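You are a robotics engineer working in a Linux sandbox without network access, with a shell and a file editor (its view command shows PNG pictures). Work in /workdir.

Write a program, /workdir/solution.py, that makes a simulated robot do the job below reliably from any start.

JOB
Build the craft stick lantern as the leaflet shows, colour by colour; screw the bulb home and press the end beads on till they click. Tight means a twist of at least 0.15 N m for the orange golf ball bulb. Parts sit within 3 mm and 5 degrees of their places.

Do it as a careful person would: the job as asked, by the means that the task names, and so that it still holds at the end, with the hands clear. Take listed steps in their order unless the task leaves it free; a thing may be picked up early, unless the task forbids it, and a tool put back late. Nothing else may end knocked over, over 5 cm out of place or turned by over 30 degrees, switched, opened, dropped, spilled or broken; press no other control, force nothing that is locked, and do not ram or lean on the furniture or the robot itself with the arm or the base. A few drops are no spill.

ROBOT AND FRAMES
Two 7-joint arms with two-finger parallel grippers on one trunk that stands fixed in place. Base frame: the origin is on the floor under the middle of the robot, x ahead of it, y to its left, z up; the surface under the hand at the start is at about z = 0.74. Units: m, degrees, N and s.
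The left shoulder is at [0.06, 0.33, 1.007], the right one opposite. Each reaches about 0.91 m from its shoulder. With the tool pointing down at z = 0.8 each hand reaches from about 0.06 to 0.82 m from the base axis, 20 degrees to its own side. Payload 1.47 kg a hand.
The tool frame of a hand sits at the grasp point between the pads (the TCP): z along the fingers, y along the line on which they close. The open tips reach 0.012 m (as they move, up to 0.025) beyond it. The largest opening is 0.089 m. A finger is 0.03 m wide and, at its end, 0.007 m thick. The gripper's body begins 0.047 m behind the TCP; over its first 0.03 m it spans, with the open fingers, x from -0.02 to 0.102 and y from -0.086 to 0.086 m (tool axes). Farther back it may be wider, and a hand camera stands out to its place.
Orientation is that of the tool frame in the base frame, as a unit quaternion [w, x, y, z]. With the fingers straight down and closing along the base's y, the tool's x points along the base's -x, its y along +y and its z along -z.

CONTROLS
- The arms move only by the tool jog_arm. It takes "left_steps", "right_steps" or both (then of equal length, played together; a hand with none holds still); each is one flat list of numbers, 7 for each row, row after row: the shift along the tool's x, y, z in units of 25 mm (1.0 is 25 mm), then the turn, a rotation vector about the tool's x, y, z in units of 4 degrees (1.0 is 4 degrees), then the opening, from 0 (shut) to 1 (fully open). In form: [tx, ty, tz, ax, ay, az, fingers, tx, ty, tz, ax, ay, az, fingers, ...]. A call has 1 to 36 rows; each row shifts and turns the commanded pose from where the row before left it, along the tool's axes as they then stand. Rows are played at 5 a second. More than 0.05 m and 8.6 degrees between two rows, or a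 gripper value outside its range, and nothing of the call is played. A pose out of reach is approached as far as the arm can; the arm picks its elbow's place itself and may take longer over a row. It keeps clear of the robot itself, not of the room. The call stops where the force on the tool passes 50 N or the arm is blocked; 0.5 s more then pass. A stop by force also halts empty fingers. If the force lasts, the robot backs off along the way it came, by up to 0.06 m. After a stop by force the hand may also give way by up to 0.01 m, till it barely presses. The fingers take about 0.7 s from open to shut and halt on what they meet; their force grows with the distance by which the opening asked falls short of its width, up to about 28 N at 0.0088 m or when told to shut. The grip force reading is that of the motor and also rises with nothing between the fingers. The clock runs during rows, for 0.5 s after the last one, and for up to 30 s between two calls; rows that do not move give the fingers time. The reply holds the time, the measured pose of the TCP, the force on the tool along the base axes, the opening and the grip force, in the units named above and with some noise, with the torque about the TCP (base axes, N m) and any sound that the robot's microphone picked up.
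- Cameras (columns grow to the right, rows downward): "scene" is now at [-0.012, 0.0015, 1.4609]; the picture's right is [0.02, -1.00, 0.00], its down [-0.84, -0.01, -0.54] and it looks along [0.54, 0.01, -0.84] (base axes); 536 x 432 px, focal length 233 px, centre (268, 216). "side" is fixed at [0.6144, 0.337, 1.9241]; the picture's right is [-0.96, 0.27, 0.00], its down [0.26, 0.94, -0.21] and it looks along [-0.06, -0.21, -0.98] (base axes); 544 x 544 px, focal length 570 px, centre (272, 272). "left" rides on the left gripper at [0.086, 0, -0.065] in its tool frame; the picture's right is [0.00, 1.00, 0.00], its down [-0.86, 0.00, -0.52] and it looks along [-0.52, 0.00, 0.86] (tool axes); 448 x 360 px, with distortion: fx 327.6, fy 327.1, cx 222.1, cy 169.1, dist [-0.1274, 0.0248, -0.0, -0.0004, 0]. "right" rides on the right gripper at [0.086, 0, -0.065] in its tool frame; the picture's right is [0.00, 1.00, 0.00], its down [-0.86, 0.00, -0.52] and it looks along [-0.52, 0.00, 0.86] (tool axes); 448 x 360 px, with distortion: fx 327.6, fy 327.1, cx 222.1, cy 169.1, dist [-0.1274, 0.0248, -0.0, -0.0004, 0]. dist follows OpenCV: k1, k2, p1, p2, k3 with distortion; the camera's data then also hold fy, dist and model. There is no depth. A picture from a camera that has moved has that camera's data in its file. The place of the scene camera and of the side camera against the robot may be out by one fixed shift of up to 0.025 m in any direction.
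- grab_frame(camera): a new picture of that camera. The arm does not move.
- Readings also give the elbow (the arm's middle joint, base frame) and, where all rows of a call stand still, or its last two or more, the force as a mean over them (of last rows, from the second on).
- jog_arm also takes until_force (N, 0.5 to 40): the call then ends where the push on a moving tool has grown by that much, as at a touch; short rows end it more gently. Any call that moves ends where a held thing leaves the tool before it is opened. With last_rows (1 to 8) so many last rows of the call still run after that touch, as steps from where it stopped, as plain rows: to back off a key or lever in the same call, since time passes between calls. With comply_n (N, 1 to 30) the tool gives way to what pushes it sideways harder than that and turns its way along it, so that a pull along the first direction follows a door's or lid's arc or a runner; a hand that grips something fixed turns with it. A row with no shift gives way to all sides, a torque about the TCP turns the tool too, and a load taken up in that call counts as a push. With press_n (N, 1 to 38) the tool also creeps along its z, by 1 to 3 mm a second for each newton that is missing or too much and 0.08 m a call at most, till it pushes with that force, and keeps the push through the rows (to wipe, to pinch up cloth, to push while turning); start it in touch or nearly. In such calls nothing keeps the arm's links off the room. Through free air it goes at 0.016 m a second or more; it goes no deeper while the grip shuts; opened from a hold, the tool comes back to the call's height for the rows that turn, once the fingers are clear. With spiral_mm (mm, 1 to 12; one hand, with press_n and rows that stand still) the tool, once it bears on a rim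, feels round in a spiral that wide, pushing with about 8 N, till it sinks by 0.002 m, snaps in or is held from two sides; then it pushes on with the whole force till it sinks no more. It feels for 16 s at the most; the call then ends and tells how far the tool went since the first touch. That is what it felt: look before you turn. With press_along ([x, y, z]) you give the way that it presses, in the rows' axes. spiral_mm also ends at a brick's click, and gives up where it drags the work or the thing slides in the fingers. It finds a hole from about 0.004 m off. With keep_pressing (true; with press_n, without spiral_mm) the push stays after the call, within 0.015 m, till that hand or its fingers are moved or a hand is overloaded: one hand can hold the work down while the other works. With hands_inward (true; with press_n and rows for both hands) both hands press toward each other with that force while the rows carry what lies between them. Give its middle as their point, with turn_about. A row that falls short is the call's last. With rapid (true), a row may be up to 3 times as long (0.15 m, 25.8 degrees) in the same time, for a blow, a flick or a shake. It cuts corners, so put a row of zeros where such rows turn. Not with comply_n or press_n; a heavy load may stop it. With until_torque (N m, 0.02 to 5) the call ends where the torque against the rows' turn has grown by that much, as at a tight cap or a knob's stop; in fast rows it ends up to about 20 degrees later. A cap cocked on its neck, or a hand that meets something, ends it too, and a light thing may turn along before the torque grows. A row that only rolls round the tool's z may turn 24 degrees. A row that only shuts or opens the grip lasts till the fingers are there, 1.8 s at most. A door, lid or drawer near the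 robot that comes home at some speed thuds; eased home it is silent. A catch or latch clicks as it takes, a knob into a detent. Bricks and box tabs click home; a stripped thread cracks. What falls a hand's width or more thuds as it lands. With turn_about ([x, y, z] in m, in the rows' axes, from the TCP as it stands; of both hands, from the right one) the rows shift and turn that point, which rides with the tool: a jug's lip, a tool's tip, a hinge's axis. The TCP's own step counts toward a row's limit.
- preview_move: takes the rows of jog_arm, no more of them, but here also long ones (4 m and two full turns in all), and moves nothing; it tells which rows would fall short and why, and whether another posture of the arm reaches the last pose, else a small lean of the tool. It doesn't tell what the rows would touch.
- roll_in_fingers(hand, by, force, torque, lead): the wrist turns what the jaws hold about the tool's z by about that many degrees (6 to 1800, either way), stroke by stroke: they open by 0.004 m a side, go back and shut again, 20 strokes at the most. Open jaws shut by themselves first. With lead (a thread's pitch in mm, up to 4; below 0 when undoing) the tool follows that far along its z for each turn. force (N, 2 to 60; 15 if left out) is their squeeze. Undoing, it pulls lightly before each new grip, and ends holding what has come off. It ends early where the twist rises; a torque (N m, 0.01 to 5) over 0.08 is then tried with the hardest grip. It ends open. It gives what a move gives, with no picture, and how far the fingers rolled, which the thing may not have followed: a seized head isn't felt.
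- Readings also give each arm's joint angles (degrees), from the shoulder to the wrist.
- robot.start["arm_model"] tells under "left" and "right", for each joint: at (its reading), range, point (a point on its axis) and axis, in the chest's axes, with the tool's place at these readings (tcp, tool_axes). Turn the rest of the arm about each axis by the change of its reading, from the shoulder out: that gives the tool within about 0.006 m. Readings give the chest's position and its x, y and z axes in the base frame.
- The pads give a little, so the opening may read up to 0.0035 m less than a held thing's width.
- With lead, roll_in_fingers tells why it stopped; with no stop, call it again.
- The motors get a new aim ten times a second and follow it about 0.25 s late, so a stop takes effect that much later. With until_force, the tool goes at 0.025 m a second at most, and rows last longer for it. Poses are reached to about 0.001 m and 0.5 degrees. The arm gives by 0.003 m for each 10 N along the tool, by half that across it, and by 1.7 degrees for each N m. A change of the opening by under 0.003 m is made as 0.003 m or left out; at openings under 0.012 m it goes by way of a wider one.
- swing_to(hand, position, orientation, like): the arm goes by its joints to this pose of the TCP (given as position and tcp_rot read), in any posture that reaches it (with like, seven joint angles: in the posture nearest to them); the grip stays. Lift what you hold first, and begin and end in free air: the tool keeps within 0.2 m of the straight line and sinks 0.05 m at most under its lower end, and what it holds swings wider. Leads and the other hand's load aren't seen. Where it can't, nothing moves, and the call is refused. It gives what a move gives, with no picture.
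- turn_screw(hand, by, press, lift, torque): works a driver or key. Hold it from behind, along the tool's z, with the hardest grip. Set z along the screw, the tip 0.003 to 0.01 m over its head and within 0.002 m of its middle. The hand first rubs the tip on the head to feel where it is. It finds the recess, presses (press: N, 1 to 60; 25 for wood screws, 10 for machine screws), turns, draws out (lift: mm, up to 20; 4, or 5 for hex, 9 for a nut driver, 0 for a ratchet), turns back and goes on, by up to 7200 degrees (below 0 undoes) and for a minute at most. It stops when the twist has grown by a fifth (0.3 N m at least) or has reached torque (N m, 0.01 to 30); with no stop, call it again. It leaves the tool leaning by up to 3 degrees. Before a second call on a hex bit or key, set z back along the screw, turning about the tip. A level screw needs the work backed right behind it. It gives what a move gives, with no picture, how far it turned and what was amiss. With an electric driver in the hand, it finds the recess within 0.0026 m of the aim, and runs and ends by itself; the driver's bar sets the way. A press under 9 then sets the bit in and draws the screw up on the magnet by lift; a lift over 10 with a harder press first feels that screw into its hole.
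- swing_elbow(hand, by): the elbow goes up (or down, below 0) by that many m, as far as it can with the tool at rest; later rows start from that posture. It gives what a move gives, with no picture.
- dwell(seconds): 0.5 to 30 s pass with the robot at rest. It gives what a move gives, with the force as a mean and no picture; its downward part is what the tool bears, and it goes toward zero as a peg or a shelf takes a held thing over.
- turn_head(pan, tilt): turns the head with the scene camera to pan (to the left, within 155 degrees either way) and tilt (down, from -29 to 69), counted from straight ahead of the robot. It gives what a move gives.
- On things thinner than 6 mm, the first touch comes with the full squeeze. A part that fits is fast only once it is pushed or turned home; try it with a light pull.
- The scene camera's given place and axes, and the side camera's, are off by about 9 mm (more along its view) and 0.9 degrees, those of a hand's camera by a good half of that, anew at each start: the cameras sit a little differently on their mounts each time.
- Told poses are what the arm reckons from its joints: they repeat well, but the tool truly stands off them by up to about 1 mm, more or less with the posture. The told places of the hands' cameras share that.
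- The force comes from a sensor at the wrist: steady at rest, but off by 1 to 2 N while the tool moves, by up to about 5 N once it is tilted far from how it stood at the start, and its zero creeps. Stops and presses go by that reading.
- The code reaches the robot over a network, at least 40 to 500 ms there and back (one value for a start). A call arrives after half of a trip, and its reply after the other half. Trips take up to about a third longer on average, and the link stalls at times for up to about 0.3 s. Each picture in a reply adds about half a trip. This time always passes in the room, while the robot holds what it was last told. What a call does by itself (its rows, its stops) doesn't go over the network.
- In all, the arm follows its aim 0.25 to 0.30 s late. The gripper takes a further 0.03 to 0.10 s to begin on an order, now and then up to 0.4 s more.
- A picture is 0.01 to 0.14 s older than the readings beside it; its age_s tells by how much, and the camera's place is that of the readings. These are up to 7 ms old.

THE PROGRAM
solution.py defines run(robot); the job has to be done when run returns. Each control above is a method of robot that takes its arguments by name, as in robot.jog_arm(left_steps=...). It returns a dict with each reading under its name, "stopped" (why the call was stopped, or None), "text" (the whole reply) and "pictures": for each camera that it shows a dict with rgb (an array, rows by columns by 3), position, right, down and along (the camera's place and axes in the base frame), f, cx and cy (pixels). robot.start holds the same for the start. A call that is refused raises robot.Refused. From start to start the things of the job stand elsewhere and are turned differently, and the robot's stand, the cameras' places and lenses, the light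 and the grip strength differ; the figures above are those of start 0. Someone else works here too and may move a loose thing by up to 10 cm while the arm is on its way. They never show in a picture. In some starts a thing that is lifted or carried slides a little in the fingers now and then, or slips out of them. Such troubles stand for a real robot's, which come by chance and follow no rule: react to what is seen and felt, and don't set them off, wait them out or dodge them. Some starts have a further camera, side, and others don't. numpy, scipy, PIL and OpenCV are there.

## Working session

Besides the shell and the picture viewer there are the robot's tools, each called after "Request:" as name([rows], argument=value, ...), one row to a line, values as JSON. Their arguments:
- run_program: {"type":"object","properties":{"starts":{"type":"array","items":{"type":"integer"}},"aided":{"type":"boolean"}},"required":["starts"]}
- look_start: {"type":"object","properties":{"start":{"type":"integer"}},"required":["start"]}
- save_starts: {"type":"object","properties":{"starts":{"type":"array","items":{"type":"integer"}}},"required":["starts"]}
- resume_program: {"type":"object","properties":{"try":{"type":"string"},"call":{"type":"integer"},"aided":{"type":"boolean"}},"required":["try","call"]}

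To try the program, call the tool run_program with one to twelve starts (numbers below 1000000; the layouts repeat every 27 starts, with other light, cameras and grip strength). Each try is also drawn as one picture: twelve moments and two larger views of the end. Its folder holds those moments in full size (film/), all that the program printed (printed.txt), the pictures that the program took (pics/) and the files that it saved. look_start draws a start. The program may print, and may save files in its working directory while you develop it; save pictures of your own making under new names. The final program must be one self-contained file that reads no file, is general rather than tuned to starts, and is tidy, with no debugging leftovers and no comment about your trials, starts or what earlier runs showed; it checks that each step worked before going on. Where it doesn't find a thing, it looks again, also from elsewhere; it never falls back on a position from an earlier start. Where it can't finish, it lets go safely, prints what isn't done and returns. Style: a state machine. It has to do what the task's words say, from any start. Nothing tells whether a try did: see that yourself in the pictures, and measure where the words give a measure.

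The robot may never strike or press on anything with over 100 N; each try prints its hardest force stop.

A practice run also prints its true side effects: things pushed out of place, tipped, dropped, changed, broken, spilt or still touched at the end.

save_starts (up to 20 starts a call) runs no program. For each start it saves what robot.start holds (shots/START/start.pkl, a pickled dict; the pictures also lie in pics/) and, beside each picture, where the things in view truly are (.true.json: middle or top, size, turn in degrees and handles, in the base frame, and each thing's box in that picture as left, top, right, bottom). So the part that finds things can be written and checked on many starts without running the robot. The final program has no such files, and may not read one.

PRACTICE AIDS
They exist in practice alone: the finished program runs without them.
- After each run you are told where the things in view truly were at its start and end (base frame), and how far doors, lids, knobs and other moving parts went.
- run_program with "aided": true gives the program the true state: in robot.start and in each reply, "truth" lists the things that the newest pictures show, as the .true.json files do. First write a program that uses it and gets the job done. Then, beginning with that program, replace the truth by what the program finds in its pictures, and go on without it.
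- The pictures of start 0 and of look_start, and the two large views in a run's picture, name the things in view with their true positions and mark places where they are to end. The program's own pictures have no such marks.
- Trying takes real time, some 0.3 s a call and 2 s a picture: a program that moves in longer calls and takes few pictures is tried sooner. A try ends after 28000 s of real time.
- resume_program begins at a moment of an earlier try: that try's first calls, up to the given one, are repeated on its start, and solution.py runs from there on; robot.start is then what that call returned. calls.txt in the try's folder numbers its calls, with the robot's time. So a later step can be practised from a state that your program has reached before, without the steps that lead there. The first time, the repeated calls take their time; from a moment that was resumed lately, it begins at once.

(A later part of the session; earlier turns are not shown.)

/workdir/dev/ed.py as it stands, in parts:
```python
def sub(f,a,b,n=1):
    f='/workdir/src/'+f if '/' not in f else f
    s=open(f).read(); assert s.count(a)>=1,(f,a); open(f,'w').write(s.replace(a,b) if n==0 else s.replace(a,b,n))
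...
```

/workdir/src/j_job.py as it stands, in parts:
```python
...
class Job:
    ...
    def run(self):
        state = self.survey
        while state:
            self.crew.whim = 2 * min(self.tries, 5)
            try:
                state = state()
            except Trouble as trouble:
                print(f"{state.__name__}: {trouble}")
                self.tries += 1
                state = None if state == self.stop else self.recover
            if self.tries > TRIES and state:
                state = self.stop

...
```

```bash
cd /workdir && sed -i '107d' src/j_job.py && sed -n 104,110p src/j_job.py && python dev/lint.py; cat src/a_geom.py src/b_arm.py src/i_crew.py
```

```text
    def survey_side(self, arm):
        """Pictures of the slats on one side from several directions; they also calibrate that hand's camera."""
        target = self.world.base[:3, 3] + (0.08, 0.3 * arm.side, 0.01)
        views = [(0, -0.12, 0.42, 0, 31), (-0.02, 0, 0.46, 0, 31), (0, 0.12, 0.42, 0, 31), (0.06, 0, 0.34, 0, 45),
                 (0, 0, 0.3, 90, 0), (0, 0, 0.3, -90, 0), (0, 0, 0.32, -45, 15), (0, 0, 0.32, 45, 15),
                 (-0.05, 0, 0.3, 0, 5)]
import re
from collections import namedtuple
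from copy import copy
from functools import lru_cache
from itertools import product

import cv2
import numpy as np
from scipy import ndimage
from scipy.optimize import least_squares
from scipy.spatial import cKDTree
from scipy.spatial.transform import Rotation

# ---------------------------------------------------------------- poses (4 x 4 matrices, m and degrees)

UP = np.array([0.0, 0.0, 1.0])


def pose(p=(0, 0, 0), R=None):
    T = np.eye(4)
    T[:3, 3] = p
    if R is not None:
        T[:3, :3] = R
    return T


def shift(x=0.0, y=0.0, z=0.0):
    return pose((x, y, z))


def turn(axis, degrees):
    return pose(R=Rotation.from_euler(axis, degrees, degrees=True).as_matrix())


def twist(v):
    """The pose for a shift v[:3] and a rotation vector v[3:] (radians)."""
    return pose(v[:3], cv2.Rodrigues(np.asarray(v[3:], float))[0])


def inv(T):
    return pose(-T[:3, :3].T @ T[:3, 3], T[:3, :3].T)


def apply(T, points):
    return np.asarray(points) @ T[:3, :3].T + T[:3, 3]


def rotvec(T):
    return Rotation.from_matrix(T[:3, :3]).as_rotvec()


def apart(A, B):
    """Distance and angle between two poses."""
    return norm(A[:3, 3] - B[:3, 3]), np.degrees(norm(rotvec(inv(A) @ B)))


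def norm(v):
    return np.linalg.norm(v, axis=-1)


def unit(v):
    return v / np.maximum(norm(v), 1e-12)[..., None]


def heading(v):
    return np.degrees(np.arctan2(v[1], v[0]))


def wrap(degrees, period=360):
    return (degrees + period / 2) % period - period / 2


def frame_from(p, z, x):
    """The pose at p whose z axis is z and whose x axis is as near to x as can be."""
    z = unit(np.asarray(z, float))
    x = unit(x - z * np.dot(x, z))
    return pose(p, np.column_stack([x, np.cross(z, x), z]))


def hand_down(p, yaw, pitch=0.0, roll=0.0):
    """Fingers down with the camera on the side of heading yaw; pitch swings the fingers to that side."""
    return pose(p) @ turn("z", yaw) @ turn("x", 180) @ turn("y", pitch) @ turn("x", roll)


# ---------------------------------------------------------------- the arms

MAX_GAP = 0.089
WRIST_BULGE = np.array([(0.04 * np.cos(a), 0.04 * np.sin(a), -0.025) for a in np.radians(range(0, 360, 60))])


class Trouble(Exception):
    """A step did not work; the state machine decides what follows."""


class OutOfReach(Trouble):
    """No pose or path was found; nothing has moved."""


class Kinematics:
    """Finds elbow-up postures of one arm for many tool poses at once."""

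    def __init__(self, model, chest):
        self.at = np.radians(model["at"])
        self.range = np.array(model["range"], float)
        self.points = apply(chest, model["point"])
        self.axes = unit(np.array(model["axis"]) @ chest[:3, :3].T)
        self.tool = chest @ pose(model["tcp"], np.array(model["tool_axes"]).T)
        self.crosses = [np.cross(np.eye(3), axis) for axis in self.axes]
        self.shoulder = self.points[0]

    def forward(self, q):
        """Tool poses, and the joints' points and axes, for postures q (n x 7, radians)."""
        R, t = np.tile(np.eye(3), (len(q), 1, 1)), np.zeros((len(q), 3))
        points, axes = [], []
        for j, K in enumerate(self.crosses):
            points.append(R @ self.points[j] + t)
            axes.append(R @ self.axes[j])
            a = (q[:, j] - self.at[j])[:, None, None]
            R = R @ (np.eye(3) + np.sin(a) * K + (1 - np.cos(a)) * (K @ K))
            t = points[-1] - R @ self.points[j]
        T = np.tile(np.eye(4), (len(q), 1, 1))
        T[:, :3, :3], T[:, :3, 3] = R, t
        return T @ self.tool, np.stack(points, 1), np.stack(axes, 1)

    def forearm(self, q):
        """Points along the middle of the forearm and round the wrist, which is thicker, for postures in degrees."""
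        tool, points, _ = self.forward(np.radians(q))
        joints = [points[:, 3], points[:, 5], tool[:, :3, 3] - 0.25 * tool[:, :3, 2]]
        lines = [np.linspace(a, b, 8, axis=1) for a, b in zip(joints, joints[1:])]
        return np.concatenate([*lines, points[:, 5, None] + WRIST_BULGE], 1)

    def solve(self, poses):
        """Postures (degrees) for the poses, and how awkward each is (infinite if out of reach)."""
        T = np.array(poses).reshape(-1, 4, 4)
        wrist = T[:, :3, 3] - 0.25 * T[:, :3, 2] - self.shoulder
        q, cost = np.zeros((len(T), 7)), np.full(len(T), np.inf)
        near = (norm(wrist) > 0.15) & (norm(wrist) < 0.75)
        if near.any():
            q[near], cost[near] = self.converge(T[near], wrist[near])
        return q, cost

    def converge(self, T, wrist):
        q = np.tile(np.radians([0, 15, 0, 100, 0, 55, 0]), (len(T), 1))
        q[:, 0] = np.arctan2(wrist[:, 1], wrist[:, 0]) * np.sign(self.axes[0, 2])
        tool, _, axes = self.forward(q)
        q[:, 6] = np.arctan2(np.sum(np.cross(tool[:, :3, 0], T[:, :3, 0]) * axes[:, 6], 1),
                             np.sum(tool[:, :3, 0] * T[:, :3, 0], 1))
        straight = np.array([0, 0, 1.0, 0, 0.35, 0, 0])
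        for i in range(20):
            tool, points, axes = self.forward(q)
            p = tool[:, :3, 3]
            spin = np.cross(tool[:, :3, :3], T[:, :3, :3], axis=1).sum(2) / 2
            error = np.hstack([T[:, :3, 3] - p, 0.3 * spin])
            J = np.concatenate([np.cross(axes, p[:, None] - points), 0.3 * axes], 2)
            pull = straight * (2e-3 if i < 10 else 2e-5)
            H = J @ J.transpose(0, 2, 1) + np.diag(pull + (2e-3 if i < 10 else 1e-4))
            step = np.linalg.solve(H, J @ error[..., None] - (pull * q)[..., None])[..., 0]
            q += step / np.maximum(1, np.abs(step).max(1, keepdims=True) / 0.4)
            q[:, 3] = np.clip(q[:, 3], np.radians(20), np.radians(170))
        q = np.degrees(q)
        q[:, 6] = wrap(q[:, 6])
        margin = np.minimum(q - self.range[:, 0], self.range[:, 1] - q).min(1)
        ok = (np.abs(tool - T).max((1, 2)) < 0.003) & (margin > 12)
        ok &= (q[:, 3] > 32) & (q[:, 3] < 152) & (np.abs(q[:, 4]) < 130)
        cost = (np.maximum(0, 55 - q[:, 3]) / 15) ** 2 + (np.maximum(0, q[:, 3] - 138) / 10) ** 2
        cost += (np.maximum(0, np.abs(q[:, 6]) - 110) / 40) ** 2 + (q[:, 2] / 40) ** 2 + (q[:, 4] / 90) ** 2
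        cost += (np.maximum(0, 18 - np.abs(q[:, 5])) / 18) ** 2
        return q, np.where(ok, cost, np.inf)


class Arm:
    """One arm: keeps its commanded pose and turns poses into rows."""

    def __init__(self, robot, name):
        start = robot.start
        self.robot, self.name = robot, name
        self.side = 1 if name == "left" else -1
        chest = pose(start["chest position"], np.array(start["chest axes"]).T)
        self.kin = Kinematics(start["arm_model"][name], chest)
        self.reply = start
        self.aim = self.tool
        self.opening = MAX_GAP
        self.mount_error = np.eye(4)
        self.parked = False
        self.held = self.grasp = None     # the part in the fingers, in the tool's axes, and how it was taken
        self.clicked = False
        self.barred = []                  # poses that the arm did not get to

    def read(self, what):
        return np.array(self.reply[f"{self.name}_{what}"], float)

    @property
    def tool(self):
        w, x, y, z = self.read("tcp_rot")
        return pose(self.read("position"), Rotation.from_quat([x, y, z, w]).as_matrix())

    @property
    def joints(self):
        return self.read("joint angles")

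    @property
    def gap(self):
        return float(self.read("finger_gap"))

    @property
    def downward(self):
        """Straight down, in the tool's axes."""
        return (-self.aim[2, :3]).tolist()

    def call(self, control, **arguments):
        try:
            self.reply = getattr(self.robot, control)(**arguments)
        except self.robot.Refused as refusal:
            raise Trouble(f"{control} was refused: {refusal}")
        self.clicked |= bool(re.search(r"heard:.*(snap|click)", self.reply["text"]))
        return self.reply

    def rows_to(self, A, B, step, angle):
        distance, degrees = apart(A, B)
        n = max(1, int(np.ceil(max(distance / step, degrees / angle) - 1e-6)))
        spin = rotvec(inv(A) @ B) / n
        along = A[:3, :3].T @ (B[:3, 3] - A[:3, 3]) / n
        rows = []
        for _ in range(n):
            rows.append([*(along / 0.025), *(np.degrees(spin) / 4), self.opening / MAX_GAP])
            along = cv2.Rodrigues(spin)[0].T @ along
        return rows

    def move(self, *poses, step=0.03, angle=8.0, opening=None, rest=0, **options):
        """Go straight through the poses; False if the arm was stopped or fell short."""
        if opening is not None:
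            self.opening = float(np.clip(opening, 0, MAX_GAP))
        rows, path = [], [self.aim]
        for T in poses:
            rows += self.rows_to(path[-1], T, step, angle)
            path.append(T)
        rows += [[0] * 6 + [self.opening / MAX_GAP]] * rest
        for i in range(0, len(rows), 36):
            steps = [float(v) for row in rows[i:i + 36] for v in row]
            if self.call("jog_arm", **{self.name + "_steps": steps}, **options)["stopped"]:
                break
        distance, degrees = apart(self.tool, path[-1])
        arrived = not self.reply["stopped"] and distance < 0.006 and degrees < 2.5
        self.aim = path[-1] if arrived and "press_n" not in options else self.halted_at(path)
        return arrived

    def can_follow(self, poses):
        steps = [float(v) for A, B in zip([self.aim, *poses], poses) for v in self.rows_to(A, B, 1, 180)[0]]
        return "fall short" not in self.robot.preview_move(**{self.name + "_steps": steps})["text"]

    def halted_at(self, path):
        """The commanded pose after a halt: on the path, as far along it as the tool got."""
        tool = self.tool
        for A, B in list(zip(path, path[1:]))[-1:]:
            line = B[:3, 3] - A[:3, 3]
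            if norm(line) > 0.002 and apart(A, B)[1] < 0.1:
                T = pose(A[:3, 3] + unit(line) * np.dot(unit(line), tool[:3, 3] - A[:3, 3]), A[:3, :3])
                if apart(T, tool)[0] < 0.002:
                    return T
        return tool

    def go(self, *poses, **options):
        """A move that has to arrive; a second try makes up for an aim that a push had shifted."""
        T = poses[-1]
        if np.all(np.less(apart(self.aim, T), (1e-5, 1e-3))) or self.move(*poses, **options):
            return
        if self.reply["stopped"] or apart(self.aim, T)[0] > 0.05 or not self.move(T, **options):
            self.barred.append(T)
            raise Trouble(f"the {self.name} hand did not get through: {self.reply['stopped'] or 'out of reach'}")

    def nudge(self, by):
        """Shifts the commanded pose a little, however far the tool itself follows."""
        goal = pose(by) @ self.aim
        self.move(goal, rest=2)
        self.aim = self.tool if self.reply["stopped"] else goal

    def settle(self):
        self.move(rest=1)
        if np.any(np.greater(apart(self.aim, self.tool), (0.0015, 0.9))) and norm(self.read("contact_force")) < 6:
            self.aim = self.tool

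    def grip(self, opening):
        if abs(opening - self.opening) > 1e-4:
            self.move(opening=opening, rest=1)

    def swing(self, goal, posture):
        """Goes by the joints, in legs so short that the arm keeps its sort of posture."""
        legs = int(np.abs(posture - self.joints).max() / 100) + 1
        postures = np.linspace(self.joints, posture, 1 + 8 * legs)
        tools = [*self.kin.forward(np.radians(postures[:-1]))[0], goal]
        for k in range(8, len(tools), 8):
            x, y, z, w = Rotation.from_matrix(tools[k][:3, :3]).as_quat().tolist()
            try:
                self.call("swing_to", hand=self.name, position=tools[k][:3, 3].tolist(), orientation=[w, x, y, z],
                          like=postures[k].tolist())
            except Trouble:
                if self.can_follow(tools[k - 7:k + 1]):
                    self.move(*tools[k - 7:k + 1])
            self.aim = tools[k]
            if self.reply["stopped"] or apart(self.tool, self.aim)[0] > 0.01:
                self.aim = self.tool
                self.barred.append(goal)
                raise Trouble(f"the {self.name} arm did not get through: {self.reply['stopped'] or 'out of reach'}")


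# ---------------------------------------------------------------- moving about and looking

class Crew:
    """Both arms at work in the world: one is out while the other waits high up on its own side."""

    def __init__(self, robot, world):
        self.robot, self.world = robot, world
        self.left, self.right = self.arms = [Arm(robot, name) for name in ("left", "right")]
        self.whim = 0             # how much chance has a say in the choice of a view, so that a new try differs

    def other(self, arm):
        return self.left if arm is self.right else self.right

    @staticmethod
    def cloud(arm):
        """Points on the hand and on what it holds."""
        if arm.held:
            return np.vstack([*hand_points(round(arm.grasp.width, 3)), apply(arm.held.pose, arm.held.kind.hull)])
        return np.vstack(hand_points(round(arm.opening, 3)))

    def travel(self, arm, goal, alone=True):
        """Takes the hand to the goal, clear of everything known."""
        if alone:
            self.park(self.other(arm))
        terrain, cloud = Terrain(self.world), self.cloud(arm)
        distance, degrees = apart(arm.aim, goal)
        line = [pose(p, T[:3, :3]) for p in np.linspace(arm.aim[:3, 3], goal[:3, 3], 12) for T in (arm.aim, goal)]
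        arm.parked = False
        if distance > 0.12 or degrees > 8 or terrain.sunk(spread(line, cloud), 0.004).max() > -0.002:
            if arm.held and (way := low_path(terrain, arm, goal, cloud)):
                return arm.go(*way, goal, step=0.016)
            first, second, posture = path(terrain, arm, goal, cloud)
            arm.go(first)
            arm.swing(second, posture)
        arm.go(goal, step=0.02)

    def park(self, arm):
        if not arm.parked:
            self.travel(arm, parking(arm.side), alone=False)
            arm.parked = True

    def rise(self, arm, height=HOVER):
        """Straight up, as far as the arm reaches."""
        goals = [lifted(arm.aim, part * height) for part in (1, 0.7, 0.4)]
        reachable = [T for T, cost in zip(goals, arm.kin.solve(goals)[1]) if np.isfinite(cost)]
        arm.go((reachable or goals)[0], step=0.012)

    def come_clear(self, arm):
        """Straight up, until the hand and what it holds are over the things round them."""
        depth = Terrain(self.world).sunk(apply(arm.aim, self.cloud(arm)), 0.012)
        if depth > -0.03:
            arm.move(lifted(arm.aim, min(depth + 0.04, 0.09)), step=0.01)

    def look(self, arm):
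        arm.settle()
        picture = self.robot.grab_frame(camera=arm.name)["pictures"][arm.name]
        return Shot(picture, arm.tool[:3, 3], arm.gap, arm.mount_error)

    def look_from(self, arm, tool):
        self.travel(arm, tool)
        return self.look(arm)

    def look_at(self, target, distance, earlier=()):
        """A picture of the target by whichever empty hand has the better view."""
        arms = [arm for arm in self.arms if not arm.held]
        arm, tool = viewpoint(Terrain(self.world), arms, target, distance, earlier, self.whim)
        arm.grip(max(arm.opening, 0.07))
        return self.look_from(arm, tool)

    @staticmethod
    def close_on(arm, part):
        """Shuts the fingers on the part; they open again if they don't stop at its width."""
        opening = arm.opening
        arm.grip(0)
        if not -0.0045 < arm.gap - arm.grasp.width < 0.003:
            arm.grip(opening)
            raise Trouble(f"the fingers did not close on the {part.kind.name} as they should")
        arm.held = part.moved(inv(arm.tool))

    @staticmethod
    def has_lost(arm):
        return arm.gap < arm.grasp.width / 2 - 0.002

    def look_in_hand(self, arm):
        """Measures how the held part sits in the fingers; gives the picture of all else."""
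        shot, kind = self.look(arm), arm.held.kind
        if self.has_lost(arm):
            raise Trouble(f"the {kind.name} is not in the fingers")
        pads = shift(z=tip_reach(arm.grasp.width) - 0.008)

        def after(slide):
            """How much speaks for such a slide (outline found less outline missed), and the fit from there."""
            fit = Fit([shot], kind.model, shot.tool @ pads @ slide @ inv(pads) @ arm.held.pose, kind.slack_in_hand)
            unlikely = 10 * (slide != np.eye(4)).any() + 1.2 * np.degrees(norm(rotvec(slide)))
            return (fit.support - 0.6) * fit.seen - unlikely, fit

        evidence, fit = after(np.eye(4))
        if fit.support < 0.8:
            fit = max([(evidence, fit), *map(after, kind.slides())], key=lambda pair: pair[0])[1]
        if fit.share(kind.colour, 1) < (0.33 if fit.share("hole", 1) > 0.25 else 0.9):
            raise Trouble(f"the {kind.name} does not sit in the fingers as it should")
        arm.held.pose = inv(shot.tool) @ fit.pose
        return shot.without(arm.held.moved(shot.tool).pieces())

    def let_go(self, arm, opening):
        arm.grip(opening)
        arm.held = None
```

```bash
cd /workdir/dev && python - <<'E'
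from ed import sub
sub('j_job.py', "            except Trouble as trouble:\n                print(f\"{state.__name__}: {trouble}\")", "            except (Trouble, np.linalg.LinAlgError, cv2.error) as trouble:\n                print(f\"{state.__name__}: {trouble}\")")
E
cd /workdir && grep -n "LinAlgError" src/*.py; cat dev/ed.py; cp -r src bak/src_036 && cat src/*.py > solution.py && python -c "import solution; print('ok')" && wc -l solution.py && grep -n -i "open(\|pickle\|truth\|debug\|import os\|TODO" solution.py; rm -rf __pycache__
```

```text
src/j_job.py:51:            except (Trouble, np.linalg.LinAlgError, cv2.error) as trouble:
def sub(f,a,b,n=1):
    f='/workdir/src/'+f if '/' not in f else f
    s=open(f).read(); assert s.count(a)>=1,(f,a); open(f,'w').write(s.replace(a,b) if n==0 else s.replace(a,b,n))
def between(f,a,b,new):
    f='/workdir/src/'+f if '/' not in f else f
    s=open(f).read(); i=s.index(a); j=s.index(b,i) if b else len(s); open(f,'w').write(s[:i]+new+s[j:])
ok
2374 solution.py
```

Request:
run_program(starts=[20007,20009,20011,20013,20015,20016,20017,20019,20021,20022,20024,20033])

```text
start 20007: the program ran to its end; ended at 1340 s after 870 calls; force stops 0; side effects: none; picture: runs/036_start20007/film.png
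truly, at the start (base frame, m): lantern base middle [0.51, 0.067, 0.813], turned -24.0 degrees; green slat middle [0.593, 0.408, 0.756], turned -87.0 degrees; green slat middle [0.427, -0.194, 0.752], turned 166.0 degrees; yellow slat middle [0.507, 0.403, 0.756], turned -87.0 degrees; yellow slat middle [0.723, 0.414, 0.756], turned -87.0 degrees; red slat middle [0.636, -0.193, 0.756], turned -91.0 degrees; red slat middle [0.637, 0.41, 0.756], turned -87.0 degrees; green slat middle [0.549, -0.191, 0.756], turned -91.0 degrees; green slat middle [0.55, 0.405, 0.756], turned -87.0 degrees; yellow slat middle [0.674, 0.263, 0.752], turned -135.0 degrees; yellow slat middle [0.679, -0.194, 0.756], turned -91.0 degrees; red slat middle [0.68, 0.412, 0.756], turned -87.0 degrees; red slat middle [0.593, -0.192, 0.756], turned -91.0 degrees; handle frame middle [0.837, 0.131, 0.769], turned 6.0 degrees; orange golf ball bulb middle [0.621, -0.366, 0.759], turned -98.0 degrees; blue end bead middle [0.718, -0.112, 0.757], turned -110.0 degrees
truly, at the end (base frame, m): lantern base middle [0.511, 0.068, 0.813], turned -27.0 degrees; green slat middle [0.484, 0.014, 0.821], turned -27.0 degrees; green slat middle [0.564, 0.041, 0.775], turned 64.0 degrees; yellow slat middle [0.538, 0.122, 0.791], turned -27.0 degrees; yellow slat middle [0.483, 0.014, 0.791], turned 154.0 degrees; red slat middle [0.484, 0.014, 0.851], turned -27.0 degrees; red slat middle [0.564, 0.041, 0.806], turned 63.0 degrees; green slat middle [0.457, 0.095, 0.775], turned -117.0 degrees; green slat middle [0.538, 0.121, 0.821], turned -27.0 degrees; yellow slat middle [0.458, 0.095, 0.836], turned 63.0 degrees; yellow slat middle [0.565, 0.041, 0.836], turned -117.0 degrees; red slat middle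 [0.457, 0.094, 0.806], turned 63.0 degrees; red slat middle [0.538, 0.121, 0.851], turned 153.0 degrees; handle frame middle [0.511, 0.067, 0.883], turned 63.0 degrees; orange golf ball bulb middle [0.511, 0.068, 0.833], turned 59.0 degrees; blue end bead middle [0.43, 0.041, 0.884], turned -15.0 degrees
The lantern is built.

start 20009: the program ran to its end; ended at 1454 s after 886 calls; force stops 0; side effects: none; picture: runs/036_start20009/film.png
truly, at the start (base frame, m): lantern base middle [0.512, -0.073, 0.813], turned 83.0 degrees; green slat middle [0.589, 0.264, 0.756], turned -87.0 degrees; green slat middle [0.423, -0.363, 0.748], turned -116.0 degrees; yellow slat middle [0.503, 0.259, 0.756], turned -87.0 degrees; yellow slat middle [0.719, 0.272, 0.756], turned -87.0 degrees; red slat middle [0.645, -0.34, 0.756], turned -88.0 degrees; red slat middle [0.632, 0.267, 0.756], turned -87.0 degrees; green slat middle [0.528, -0.325, 0.756], turned -66.0 degrees; green slat middle [0.546, 0.262, 0.756], turned -87.0 degrees; yellow slat middle [0.539, 0.123, 0.752], turned -28.0 degrees; yellow slat middle [0.687, -0.328, 0.756], turned 100.0 degrees; red slat middle [0.675, 0.269, 0.756], turned -87.0 degrees; red slat middle [0.602, -0.342, 0.756], turned -88.0 degrees; handle frame middle [0.803, 0.0, 0.769], turned -100.0 degrees; orange golf ball bulb middle [0.654, -0.485, 0.767], turned -135.0 degrees; blue end bead middle [0.748, -0.29, 0.757], turned 20.0 degrees
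truly, at the end (base frame, m): lantern base middle [0.511, -0.074, 0.813], turned 80.0 degrees; green slat middle [0.452, -0.064, 0.775], turned -100.0 degrees; green slat middle [0.501, -0.133, 0.821], turned -10.0 degrees; yellow slat middle [0.521, -0.015, 0.791], turned 170.0 degrees; yellow slat middle [0.5, -0.133, 0.791], turned -10.0 degrees; red slat middle [0.501, -0.133, 0.851], turned -10.0 degrees; red slat middle [0.571, -0.085, 0.806], turned 80.0 degrees; green slat middle [0.57, -0.085, 0.775], turned 80.0 degrees; green slat middle [0.522, -0.015, 0.821], turned -10.0 degrees; yellow slat middle [0.57, -0.084, 0.836], turned 80.0 degrees; yellow slat middle [0.452, -0.063, 0.836], turned -100.0 degrees; red slat middle [0.452, -0.063, 0.806], turned 80.0 degrees; red slat middle [0.522, -0.015, 0.851], turned -10.0 degrees; handle frame middle [0.512, -0.074, 0.883], turned -100.0 degrees; orange golf ball bulb middle [0.511, -0.074, 0.833], turned 23.0 degrees; blue end bead middle [0.442, -0.123, 0.884], turned -36.0 degrees
mount: the left hand did not get through: stopped in row 7 (left hand): the held thing left the tool; the commanded pose is now the measured one
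pick: the right hand did not get through: stopped in row 5 (right hand): the held thing left the tool; the commanded pose is now the measured one
The lantern is built.

start 20011: the program ran to its end; ended at 1450 s after 913 calls; force stops 0; side effects: none; picture: runs/036_start20011/film.png
truly, at the start (base frame, m): lantern base middle [0.481, 0.05, 0.813], turned 128.0 degrees; green slat middle [0.598, 0.355, 0.756], turned -90.0 degrees; green slat middle [0.502, -0.236, 0.756], turned -91.0 degrees; yellow slat middle [0.512, 0.355, 0.756], turned -90.0 degrees; yellow slat middle [0.728, 0.355, 0.756], turned -90.0 degrees; red slat middle [0.632, -0.237, 0.756], turned -91.0 degrees; red slat middle [0.642, 0.355, 0.756], turned -90.0 degrees; green slat middle [0.35, -0.225, 0.748], turned -88.0 degrees; green slat middle [0.555, 0.355, 0.756], turned -90.0 degrees; yellow slat middle [0.62, 0.235, 0.756], turned 0.0 degrees; yellow slat middle [0.675, -0.238, 0.756], turned -91.0 degrees; red slat middle [0.685, 0.355, 0.756], turned -90.0 degrees; red slat middle [0.588, -0.237, 0.756], turned -91.0 degrees; handle frame middle [0.777, 0.092, 0.769], turned -148.0 degrees; orange golf ball bulb middle [0.618, -0.347, 0.785], turned 89.0 degrees; blue end bead middle [0.749, -0.11, 0.749], turned -103.0 degrees
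truly, at the end (base frame, m): lantern base middle [0.481, 0.05, 0.813], turned 126.0 degrees; green slat middle [0.432, 0.015, 0.821], turned -54.0 degrees; green slat middle [0.516, 0.001, 0.775], turned 36.0 degrees; yellow slat middle [0.516, 0.002, 0.836], turned -144.0 degrees; yellow slat middle [0.432, 0.015, 0.791], turned -54.0 degrees; red slat middle [0.432, 0.015, 0.851], turned -54.0 degrees; red slat middle [0.517, 0.001, 0.806], turned -144.0 degrees; green slat middle [0.447, 0.099, 0.775], turned 36.0 degrees; green slat middle [0.53, 0.085, 0.821], turned 126.0 degrees; yellow slat middle [0.53, 0.085, 0.791], turned -54.0 degrees; yellow slat middle [0.446, 0.099, 0.836], turned -144.0 degrees; red slat middle [0.446, 0.099, 0.806], turned 36.0 degrees; red slat middle [0.53, 0.085, 0.851], turned -54.0 degrees; handle frame middle [0.481, 0.05, 0.883], turned -144.0 degrees; orange golf ball bulb middle [0.481, 0.05, 0.833], turned 87.0 degrees; blue end bead middle [0.565, 0.036, 0.884], turned -97.0 degrees
mount: the right hand did not get through: stopped in row 6 (right hand): the held thing left the tool; the commanded pose is now the measured one
The lantern is built.

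start 20013: the program ran to its end; ended at 1316 s after 791 calls; force stops 0; side effects: none; picture: runs/036_start20013/film.png
truly, at the start (base frame, m): lantern base middle [0.509, 0.0, 0.813], turned -27.0 degrees; green slat middle [0.588, 0.349, 0.756], turned -92.0 degrees; green slat middle [0.525, -0.23, 0.756], turned -93.0 degrees; yellow slat middle [0.502, 0.353, 0.756], turned -92.0 degrees; yellow slat middle [0.717, 0.344, 0.756], turned -92.0 degrees; red slat middle [0.655, -0.237, 0.756], turned -93.0 degrees; red slat middle [0.631, 0.347, 0.756], turned -92.0 degrees; green slat middle [0.428, -0.256, 0.748], turned 62.0 degrees; green slat middle [0.545, 0.351, 0.756], turned -92.0 degrees; yellow slat middle [0.605, 0.228, 0.756], turned -2.0 degrees; yellow slat middle [0.698, -0.24, 0.756], turned -93.0 degrees; red slat middle [0.674, 0.346, 0.756], turned -92.0 degrees; red slat middle [0.612, -0.235, 0.756], turned -93.0 degrees; handle frame middle [0.846, 0.057, 0.769], turned 142.0 degrees; orange golf ball bulb middle [0.637, -0.346, 0.785], turned 87.0 degrees; blue end bead middle [0.758, -0.168, 0.757], turned -44.0 degrees
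truly, at the end (base frame, m): lantern base middle [0.505, -0.002, 0.813], turned -33.0 degrees; green slat middle [0.473, -0.052, 0.821], turned 147.0 degrees; green slat middle [0.556, -0.034, 0.775], turned 57.0 degrees; yellow slat middle [0.456, 0.031, 0.836], turned 57.0 degrees; yellow slat middle [0.556, -0.034, 0.836], turned 57.0 degrees; red slat middle [0.455, 0.031, 0.806], turned 57.0 degrees; red slat middle [0.472, -0.052, 0.851], turned 147.0 degrees; green slat middle [0.455, 0.032, 0.775], turned 57.0 degrees; green slat middle [0.538, 0.049, 0.821], turned 147.0 degrees; yellow slat middle [0.473, -0.052, 0.791], turned -33.0 degrees; yellow slat middle [0.538, 0.049, 0.791], turned 147.0 degrees; red slat middle [0.538, 0.048, 0.851], turned -33.0 degrees; red slat middle [0.556, -0.034, 0.806], turned 57.0 degrees; handle frame middle [0.505, -0.002, 0.883], turned -123.0 degrees; orange golf ball bulb middle [0.505, -0.002, 0.833], turned 167.0 degrees; blue end bead middle [0.523, -0.085, 0.884], turned -31.0 degrees
The lantern is built.

start 20015: the program ran to its end; ended at 1329 s after 881 calls; force stops 0; side effects: none; picture: runs/036_start20015/film.png
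truly, at the start (base frame, m): lantern base middle [0.558, -0.074, 0.813], turned -81.0 degrees; green slat middle [0.586, 0.229, 0.756], turned -84.0 degrees; green slat middle [0.475, -0.367, 0.752], turned -76.0 degrees; yellow slat middle [0.516, 0.176, 0.756], turned -83.0 degrees; yellow slat middle [0.753, 0.1, 0.752], turned -79.0 degrees; red slat middle [0.642, -0.34, 0.756], turned -90.0 degrees; red slat middle [0.629, 0.234, 0.756], turned -84.0 degrees; green slat middle [0.555, -0.34, 0.756], turned -90.0 degrees; green slat middle [0.543, 0.224, 0.756], turned -84.0 degrees; yellow slat middle [0.621, 0.112, 0.756], turned 6.0 degrees; yellow slat middle [0.685, -0.34, 0.756], turned -90.0 degrees; red slat middle [0.672, 0.238, 0.756], turned -84.0 degrees; red slat middle [0.599, -0.34, 0.756], turned -90.0 degrees; handle frame middle [0.75, -0.074, 0.773], turned -92.0 degrees; orange golf ball bulb middle [0.63, -0.45, 0.785], turned 90.0 degrees; blue end bead middle [0.728, -0.285, 0.757], turned 90.0 degrees
truly, at the end (base frame, m): lantern base middle [0.558, -0.074, 0.813], turned -82.0 degrees; green slat middle [0.565, -0.134, 0.821], turned -173.0 degrees; green slat middle [0.617, -0.066, 0.775], turned -83.0 degrees; yellow slat middle [0.498, -0.081, 0.836], turned -83.0 degrees; yellow slat middle [0.618, -0.066, 0.836], turned -82.0 degrees; red slat middle [0.618, -0.066, 0.806], turned 98.0 degrees; red slat middle [0.566, -0.134, 0.851], turned -172.0 degrees; green slat middle [0.499, -0.082, 0.775], turned -82.0 degrees; green slat middle [0.55, -0.014, 0.821], turned 7.0 degrees; yellow slat middle [0.551, -0.015, 0.791], turned 8.0 degrees; yellow slat middle [0.566, -0.133, 0.791], turned -173.0 degrees; red slat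 middle [0.55, -0.015, 0.851], turned 8.0 degrees; red slat middle [0.499, -0.081, 0.806], turned -82.0 degrees; handle frame middle [0.559, -0.074, 0.883], turned -82.0 degrees; orange golf ball bulb middle [0.558, -0.074, 0.833], turned -152.0 degrees; blue end bead middle [0.491, -0.022, 0.884], turned 68.0 degrees
pick: the green slat is not where it was
The lantern is built.

start 20016: the program ran to its end; ended at 1629 s after 985 calls; force stops 0; side effects: none; picture: runs/036_start20016/film.png
truly, at the start (base frame, m): lantern base middle [0.546, 0.082, 0.813], turned 26.0 degrees; green slat middle [0.648, 0.374, 0.756], turned -87.0 degrees; green slat middle [0.463, -0.152, 0.748], turned -75.0 degrees; yellow slat middle [0.562, 0.37, 0.756], turned -87.0 degrees; yellow slat middle [0.777, 0.381, 0.756], turned -87.0 degrees; red slat middle [0.692, -0.19, 0.756], turned -90.0 degrees; red slat middle [0.691, 0.377, 0.756], turned -87.0 degrees; green slat middle [0.605, -0.19, 0.756], turned -90.0 degrees; green slat middle [0.605, 0.372, 0.756], turned -87.0 degrees; yellow slat middle [0.676, 0.256, 0.756], turned 3.0 degrees; yellow slat middle [0.735, -0.19, 0.756], turned -90.0 degrees; red slat middle [0.734, 0.379, 0.756], turned -87.0 degrees; red slat middle [0.648, -0.19, 0.756], turned -90.0 degrees; handle frame middle [0.866, 0.161, 0.769], turned 142.0 degrees; orange golf ball bulb middle [0.626, -0.319, 0.767], turned 18.0 degrees; blue end bead middle [0.834, -0.108, 0.749], turned -13.0 degrees
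truly, at the end (base frame, m): lantern base middle [0.547, 0.108, 0.813], turned 41.0 degrees; green slat middle [0.586, 0.062, 0.821], turned -139.0 degrees; green slat middle [0.502, 0.069, 0.775], turned 131.0 degrees; yellow slat middle [0.593, 0.147, 0.836], turned -49.0 degrees; yellow slat middle [0.502, 0.069, 0.836], turned 131.0 degrees; red slat middle [0.592, 0.147, 0.806], turned 131.0 degrees; red slat middle [0.586, 0.063, 0.851], turned 41.0 degrees; green slat middle [0.593, 0.146, 0.775], turned -49.0 degrees; green slat middle [0.508, 0.153, 0.821], turned 41.0 degrees; yellow slat middle [0.586, 0.062, 0.791], turned 41.0 degrees; yellow slat middle [0.508, 0.153, 0.791], turned -139.0 degrees; red slat middle [0.508, 0.153, 0.851], turned 41.0 degrees; red slat middle [0.501, 0.069, 0.806], turned -49.0 degrees; handle frame middle [0.547, 0.108, 0.883], turned 131.0 degrees; orange golf ball bulb middle [0.547, 0.108, 0.833], turned -67.0 degrees; blue end bead middle [0.554, 0.192, 0.884], turned 130.0 degrees
mount: the left arm did not get through: stopped (left hand): the held thing left the tool; the commanded pose is now the measured one
The lantern is built.

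start 20017: the program ran to its end; ended at 1690 s after 939 calls; force stops 0; side effects: none; picture: runs/036_start20017/film.png
truly, at the start (base frame, m): lantern base middle [0.534, 0.007, 0.813], turned 13.0 degrees; green slat middle [0.599, 0.345, 0.756], turned -96.0 degrees; green slat middle [0.352, -0.258, 0.748], turned 11.0 degrees; yellow slat middle [0.513, 0.354, 0.756], turned -96.0 degrees; yellow slat middle [0.728, 0.332, 0.756], turned -96.0 degrees; red slat middle [0.642, -0.24, 0.756], turned -90.0 degrees; red slat middle [0.557, 0.2, 0.752], turned 28.0 degrees; green slat middle [0.555, -0.24, 0.756], turned -90.0 degrees; green slat middle [0.556, 0.35, 0.756], turned -96.0 degrees; yellow slat middle [0.742, 0.199, 0.752], turned 154.0 degrees; yellow slat middle [0.685, -0.24, 0.756], turned -90.0 degrees; red slat middle [0.685, 0.337, 0.756], turned -96.0 degrees; red slat middle [0.598, -0.24, 0.756], turned -90.0 degrees; handle frame middle [0.765, 0.04, 0.773], turned 68.0 degrees; orange golf ball bulb middle [0.63, -0.35, 0.785], turned 90.0 degrees; blue end bead middle [0.728, -0.185, 0.757], turned 90.0 degrees
truly, at the end (base frame, m): lantern base middle [0.536, 0.003, 0.813], turned 10.0 degrees; green slat middle [0.525, 0.062, 0.775], turned -170.0 degrees; green slat middle [0.546, -0.056, 0.775], turned -169.0 degrees; yellow slat middle [0.476, -0.008, 0.791], turned 100.0 degrees; yellow slat middle [0.525, 0.062, 0.836], turned 10.0 degrees; red slat middle [0.546, -0.056, 0.806], turned -170.0 degrees; red slat middle [0.476, -0.007, 0.851], turned -80.0 degrees; green slat middle [0.595, 0.014, 0.821], turned -80.0 degrees; green slat middle [0.477, -0.007, 0.821], turned 100.0 degrees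; yellow slat middle [0.595, 0.014, 0.791], turned 100.0 degrees; yellow slat middle [0.546, -0.055, 0.836], turned 10.0 degrees; red slat middle [0.525, 0.063, 0.806], turned 10.0 degrees; red slat middle [0.594, 0.014, 0.851], turned 100.0 degrees; handle frame middle [0.535, 0.004, 0.883], turned 10.0 degrees; orange golf ball bulb middle [0.536, 0.003, 0.833], turned 103.0 degrees; blue end bead middle [0.487, -0.067, 0.884], turned -20.0 degrees
pick: the left hand did not get through: stopped in row 5 (left hand): the held thing left the tool; the commanded pose is now the measured one
mount: the right hand did not get through: stopped in row 13 (right hand): the held thing left the tool; the commanded pose is now the measured one
mount: jog_arm was refused: the controller broke the call off; the robot may have moved
The lantern is built.

start 20019: the program ran to its end; ended at 1771 s after 1034 calls; force stops 1, the hardest at 50 N; side effects: none; picture: runs/036_start20019/film.png
truly, at the start (base frame, m): lantern base middle [0.485, -0.121, 0.813], turned -155.0 degrees; green slat middle [0.587, 0.264, 0.756], turned -85.0 degrees; green slat middle [0.401, -0.317, 0.748], turned -46.0 degrees; yellow slat middle [0.501, 0.256, 0.756], turned -85.0 degrees; yellow slat middle [0.729, 0.297, 0.752], turned -101.0 degrees; red slat middle [0.642, -0.34, 0.756], turned -90.0 degrees; red slat middle [0.63, 0.267, 0.756], turned -85.0 degrees; green slat middle [0.555, -0.34, 0.756], turned -90.0 degrees; green slat middle [0.544, 0.26, 0.756], turned -85.0 degrees; yellow slat middle [0.51, 0.151, 0.752], turned 6.0 degrees; yellow slat middle [0.685, -0.34, 0.756], turned -90.0 degrees; red slat middle [0.674, 0.297, 0.756], turned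 -84.0 degrees; red slat middle [0.599, -0.34, 0.756], turned -90.0 degrees; handle frame middle [0.708, 0.012, 0.769], turned 92.0 degrees; orange golf ball bulb middle [0.759, -0.465, 0.762], turned 80.0 degrees; blue end bead middle [0.728, -0.285, 0.757], turned 90.0 degrees
truly, at the end (base frame, m): lantern base middle [0.49, -0.127, 0.813], turned -164.0 degrees; green slat middle [0.433, -0.144, 0.821], turned 106.0 degrees; green slat middle [0.474, -0.07, 0.775], turned 16.0 degrees; yellow slat middle [0.433, -0.144, 0.791], turned 106.0 degrees; yellow slat middle [0.474, -0.07, 0.836], turned -164.0 degrees; red slat middle [0.433, -0.144, 0.851], turned 106.0 degrees; red slat middle [0.548, -0.111, 0.851], turned 106.0 degrees; green slat middle [0.548, -0.111, 0.821], turned -74.0 degrees; green slat middle [0.507, -0.185, 0.775], turned 16.0 degrees; yellow slat middle [0.507, -0.185, 0.836], turned -164.0 degrees; yellow slat middle [0.548, -0.111, 0.791], turned 106.0 degrees; red slat middle [0.507, -0.185, 0.806], turned 16.0 degrees; red slat middle [0.474, -0.07, 0.806], turned -164.0 degrees; handle frame middle [0.491, -0.128, 0.883], turned 16.0 degrees; orange golf ball bulb middle [0.49, -0.127, 0.833], turned 11.0 degrees; blue end bead middle [0.532, -0.053, 0.884], turned 107.0 degrees
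mount: the green slat does not sit in the fingers as it should
mount: the bead does not sit in the fingers as it should
inspect: the right arm did not get through: stopped (right hand): the force on the tool passed its limit at 50 N (the readings are from after the stop); the commanded pose is now the measured one
The lantern is built.

start 20021: the program ran to its end; ended at 1518 s after 893 calls; force stops 0; side effects: none; picture: runs/036_start20021/film.png
truly, at the start (base frame, m): lantern base middle [0.554, 0.166, 0.813], turned -116.0 degrees; green slat middle [0.657, 0.456, 0.756], turned -97.0 degrees; green slat middle [0.507, -0.127, 0.752], turned -46.0 degrees; yellow slat middle [0.571, 0.466, 0.756], turned -97.0 degrees; yellow slat middle [0.776, 0.313, 0.752], turned 86.0 degrees; red slat middle [0.686, -0.132, 0.756], turned -87.0 degrees; red slat middle [0.7, 0.451, 0.756], turned -97.0 degrees; green slat middle [0.6, -0.136, 0.756], turned -87.0 degrees; green slat middle [0.614, 0.461, 0.756], turned -97.0 degrees; yellow slat middle [0.665, 0.334, 0.756], turned -7.0 degrees; yellow slat middle [0.73, -0.13, 0.756], turned -87.0 degrees; red slat middle [0.743, 0.446, 0.756], turned -97.0 degrees; red slat middle [0.643, -0.134, 0.756], turned -87.0 degrees; handle frame middle [0.904, 0.185, 0.769], turned 9.0 degrees; orange golf ball bulb middle [0.68, -0.243, 0.785], turned 93.0 degrees; blue end bead middle [0.77, -0.073, 0.757], turned 93.0 degrees
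truly, at the end (base frame, m): lantern base middle [0.554, 0.166, 0.813], turned -116.0 degrees; green slat middle [0.5, 0.192, 0.821], turned 63.0 degrees; green slat middle [0.58, 0.219, 0.775], turned -26.0 degrees; yellow slat middle [0.5, 0.192, 0.791], turned -116.0 degrees; yellow slat middle [0.527, 0.112, 0.836], turned 153.0 degrees; red slat middle [0.527, 0.112, 0.806], turned -27.0 degrees; red slat middle [0.581, 0.22, 0.806], turned -26.0 degrees; green slat middle [0.527, 0.112, 0.775], turned -26.0 degrees; green slat middle [0.608, 0.139, 0.821], turned 63.0 degrees; yellow slat middle [0.607, 0.139, 0.791], turned -117.0 degrees; yellow slat middle [0.58, 0.219, 0.836], turned -27.0 degrees; red slat middle [0.607, 0.139, 0.851], turned -116.0 degrees; red slat middle [0.5, 0.193, 0.851], turned -117.0 degrees; handle frame middle [0.554, 0.166, 0.883], turned -27.0 degrees; orange golf ball bulb middle [0.554, 0.166, 0.833], turned 74.0 degrees; blue end bead middle [0.634, 0.193, 0.884], turned 124.0 degrees
pick: the red slat is not where it was
The lantern is built.

start 20022: the program ran to its end; ended at 1582 s after 853 calls; force stops 0; side effects: none; picture: runs/036_start20022/film.png
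truly, at the start (base frame, m): lantern base middle [0.553, -0.048, 0.813], turned -41.0 degrees; green slat middle [0.626, 0.252, 0.756], turned -88.0 degrees; green slat middle [0.559, -0.359, 0.756], turned -94.0 degrees; yellow slat middle [0.513, 0.258, 0.752], turned -102.0 degrees; yellow slat middle [0.756, 0.257, 0.756], turned -88.0 degrees; red slat middle [0.642, -0.34, 0.756], turned -90.0 degrees; red slat middle [0.67, 0.254, 0.756], turned -88.0 degrees; green slat middle [0.396, -0.31, 0.748], turned 54.0 degrees; green slat middle [0.583, 0.251, 0.756], turned -88.0 degrees; yellow slat middle [0.745, 0.122, 0.752], turned 3.0 degrees; yellow slat middle [0.685, -0.34, 0.756], turned -90.0 degrees; red slat middle [0.713, 0.255, 0.756], turned -88.0 degrees; red slat middle [0.599, -0.34, 0.756], turned -90.0 degrees; handle frame middle [0.801, -0.021, 0.769], turned -133.0 degrees; orange golf ball bulb middle [0.63, -0.45, 0.785], turned 90.0 degrees; blue end bead middle [0.76, -0.251, 0.749], turned -75.0 degrees
truly, at the end (base frame, m): lantern base middle [0.553, -0.048, 0.813], turned -41.0 degrees; green slat middle [0.598, -0.088, 0.775], turned -131.0 degrees; green slat middle [0.593, -0.003, 0.821], turned 138.0 degrees; yellow slat middle [0.593, -0.003, 0.791], turned -41.0 degrees; yellow slat middle [0.513, -0.093, 0.791], turned -41.0 degrees; red slat middle [0.514, -0.094, 0.851], turned 139.0 degrees; red slat middle [0.598, -0.088, 0.806], turned 49.0 degrees; green slat middle [0.508, -0.009, 0.775], turned 49.0 degrees; green slat middle [0.514, -0.093, 0.821], turned 138.0 degrees; yellow slat middle [0.598, -0.088, 0.836], turned 49.0 degrees; yellow slat middle [0.509, -0.008, 0.836], turned 49.0 degrees; red slat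 middle [0.508, -0.008, 0.806], turned 49.0 degrees; red slat middle [0.593, -0.003, 0.851], turned 139.0 degrees; handle frame middle [0.553, -0.048, 0.883], turned -131.0 degrees; orange golf ball bulb middle [0.553, -0.048, 0.833], turned 85.0 degrees; blue end bead middle [0.558, -0.133, 0.884], turned -102.0 degrees
mount: the left hand did not get through: stopped in row 13 (left hand): the held thing left the tool; the commanded pose is now the measured one
The lantern is built.

start 20024: the program ran to its end; ended at 1254 s after 852 calls; force stops 0; side effects: none; picture: runs/036_start20024/film.png
truly, at the start (base frame, m): lantern base middle [0.504, 0.106, 0.813], turned 0.0 degrees; green slat middle [0.585, 0.425, 0.756], turned -94.0 degrees; green slat middle [0.406, -0.143, 0.748], turned 1.0 degrees; yellow slat middle [0.499, 0.432, 0.756], turned -94.0 degrees; yellow slat middle [0.715, 0.415, 0.756], turned -94.0 degrees; red slat middle [0.649, -0.185, 0.756], turned -90.0 degrees; red slat middle [0.629, 0.422, 0.756], turned -94.0 degrees; green slat middle [0.553, -0.256, 0.756], turned -96.0 degrees; green slat middle [0.542, 0.428, 0.756], turned -94.0 degrees; yellow slat middle [0.588, 0.286, 0.756], turned -24.0 degrees; yellow slat middle [0.692, -0.185, 0.756], turned -90.0 degrees; red slat middle [0.672, 0.418, 0.756], turned -94.0 degrees; red slat middle [0.606, -0.185, 0.756], turned -90.0 degrees; handle frame middle [0.704, 0.076, 0.773], turned -171.0 degrees; orange golf ball bulb middle [0.637, -0.295, 0.785], turned 90.0 degrees; blue end bead middle [0.736, -0.107, 0.757], turned -148.0 degrees
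truly, at the end (base frame, m): lantern base middle [0.505, 0.106, 0.813], turned 0.0 degrees; green slat middle [0.565, 0.106, 0.821], turned -90.0 degrees; green slat middle [0.505, 0.166, 0.775], turned 0.0 degrees; yellow slat middle [0.565, 0.106, 0.791], turned 91.0 degrees; yellow slat middle [0.504, 0.165, 0.836], turned 0.0 degrees; red slat middle [0.565, 0.107, 0.851], turned 90.0 degrees; red slat middle [0.505, 0.045, 0.806], turned -180.0 degrees; green slat middle [0.505, 0.045, 0.775], turned 0.0 degrees; green slat middle [0.445, 0.105, 0.821], turned -90.0 degrees; yellow slat middle [0.445, 0.105, 0.791], turned -90.0 degrees; yellow slat middle [0.505, 0.045, 0.836], turned 0.0 degrees; red slat middle [0.505, 0.166, 0.806], turned -180.0 degrees; red slat middle [0.444, 0.106, 0.851], turned 90.0 degrees; handle frame middle [0.505, 0.105, 0.883], turned -180.0 degrees; orange golf ball bulb middle [0.505, 0.106, 0.833], turned -128.0 degrees; blue end bead middle [0.564, 0.166, 0.884], turned -73.0 degrees
pick: the red slat is not where it was
drag: nothing can be taken or drawn out of the way
The lantern is built.

start 20033: the program ran to its end; ended at 1599 s after 933 calls; force stops 0; side effects: none; picture: runs/036_start20033/film.png
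truly, at the start (base frame, m): lantern base middle [0.521, 0.019, 0.813], turned -19.0 degrees; green slat middle [0.598, 0.355, 0.756], turned -90.0 degrees; green slat middle [0.527, -0.277, 0.756], turned 117.0 degrees; yellow slat middle [0.486, 0.301, 0.752], turned -103.0 degrees; yellow slat middle [0.753, 0.304, 0.752], turned 107.0 degrees; red slat middle [0.635, -0.242, 0.756], turned -90.0 degrees; red slat middle [0.641, 0.355, 0.756], turned -90.0 degrees; green slat middle [0.425, -0.256, 0.748], turned 68.0 degrees; green slat middle [0.555, 0.355, 0.756], turned -90.0 degrees; yellow slat middle [0.604, 0.217, 0.756], turned -168.0 degrees; yellow slat middle [0.678, -0.242, 0.756], turned -90.0 degrees; red slat middle [0.685, 0.355, 0.756], turned -90.0 degrees; red slat middle [0.592, -0.242, 0.756], turned -90.0 degrees; handle frame middle [0.792, 0.107, 0.769], turned 156.0 degrees; orange golf ball bulb middle [0.623, -0.352, 0.785], turned 90.0 degrees; blue end bead middle [0.721, -0.187, 0.757], turned 90.0 degrees
truly, at the end (base frame, m): lantern base middle [0.521, 0.019, 0.813], turned -19.0 degrees; green slat middle [0.501, -0.038, 0.775], turned -19.0 degrees; green slat middle [0.541, 0.076, 0.775], turned 161.0 degrees; yellow slat middle [0.577, 0.0, 0.791], turned 71.0 degrees; yellow slat middle [0.541, 0.076, 0.836], turned 161.0 degrees; red slat middle [0.578, 0.0, 0.851], turned 71.0 degrees; red slat middle [0.541, 0.076, 0.806], turned 161.0 degrees; green slat middle [0.578, 0.0, 0.821], turned 71.0 degrees; green slat middle [0.465, 0.039, 0.821], turned -109.0 degrees; yellow slat middle [0.464, 0.039, 0.791], turned -109.0 degrees; yellow slat middle [0.501, -0.037, 0.836], turned 161.0 degrees; red slat middle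 [0.501, -0.037, 0.806], turned 161.0 degrees; red slat middle [0.464, 0.039, 0.851], turned -109.0 degrees; handle frame middle [0.521, 0.019, 0.883], turned 161.0 degrees; orange golf ball bulb middle [0.521, 0.019, 0.833], turned 89.0 degrees; blue end bead middle [0.444, -0.018, 0.884], turned 86.0 degrees
mount: the yellow slat does not sit in the fingers as it should
The lantern is built.
```

```bash
cd /workdir/dev && cat ends.py && python ends.py 036 && ls ../runs/036_start20017 && cat tr.sh
```

```text
from rl import *
ims=[]
for d in sorted(glob.glob(f'/workdir/runs/{sys.argv[1]}_start*')):
    f=sorted(glob.glob(d+'/film/*.png'))[-1]; im=cv2.imread(f)[...,::-1]; h,w=im.shape[:2]
    im=cv2.resize(im[int(h*.25):int(h*.68),int(w*.27):int(w*.73)],(440,332),interpolation=cv2.INTER_CUBIC).copy(); cv2.putText(im,d.split('start')[-1],(4,18),0,0.6,(255,255,255),2); ims.append(im)
save(ims,4)
calls.txt
film
film.png
pics
printed.txt
solution.py
#!/bin/bash
# tr.sh run fromcall tocall
awk -v a=$2 -v b=$3 '/^[0-9]+ /{n=$1} n>=a && n<=b' /workdir/runs/$1/trace.txt | grep -v 'grab_' | sed -E 's/ J\[[^]]*\]//; s/jog_a //' | cut -c1-${4:-210}
```

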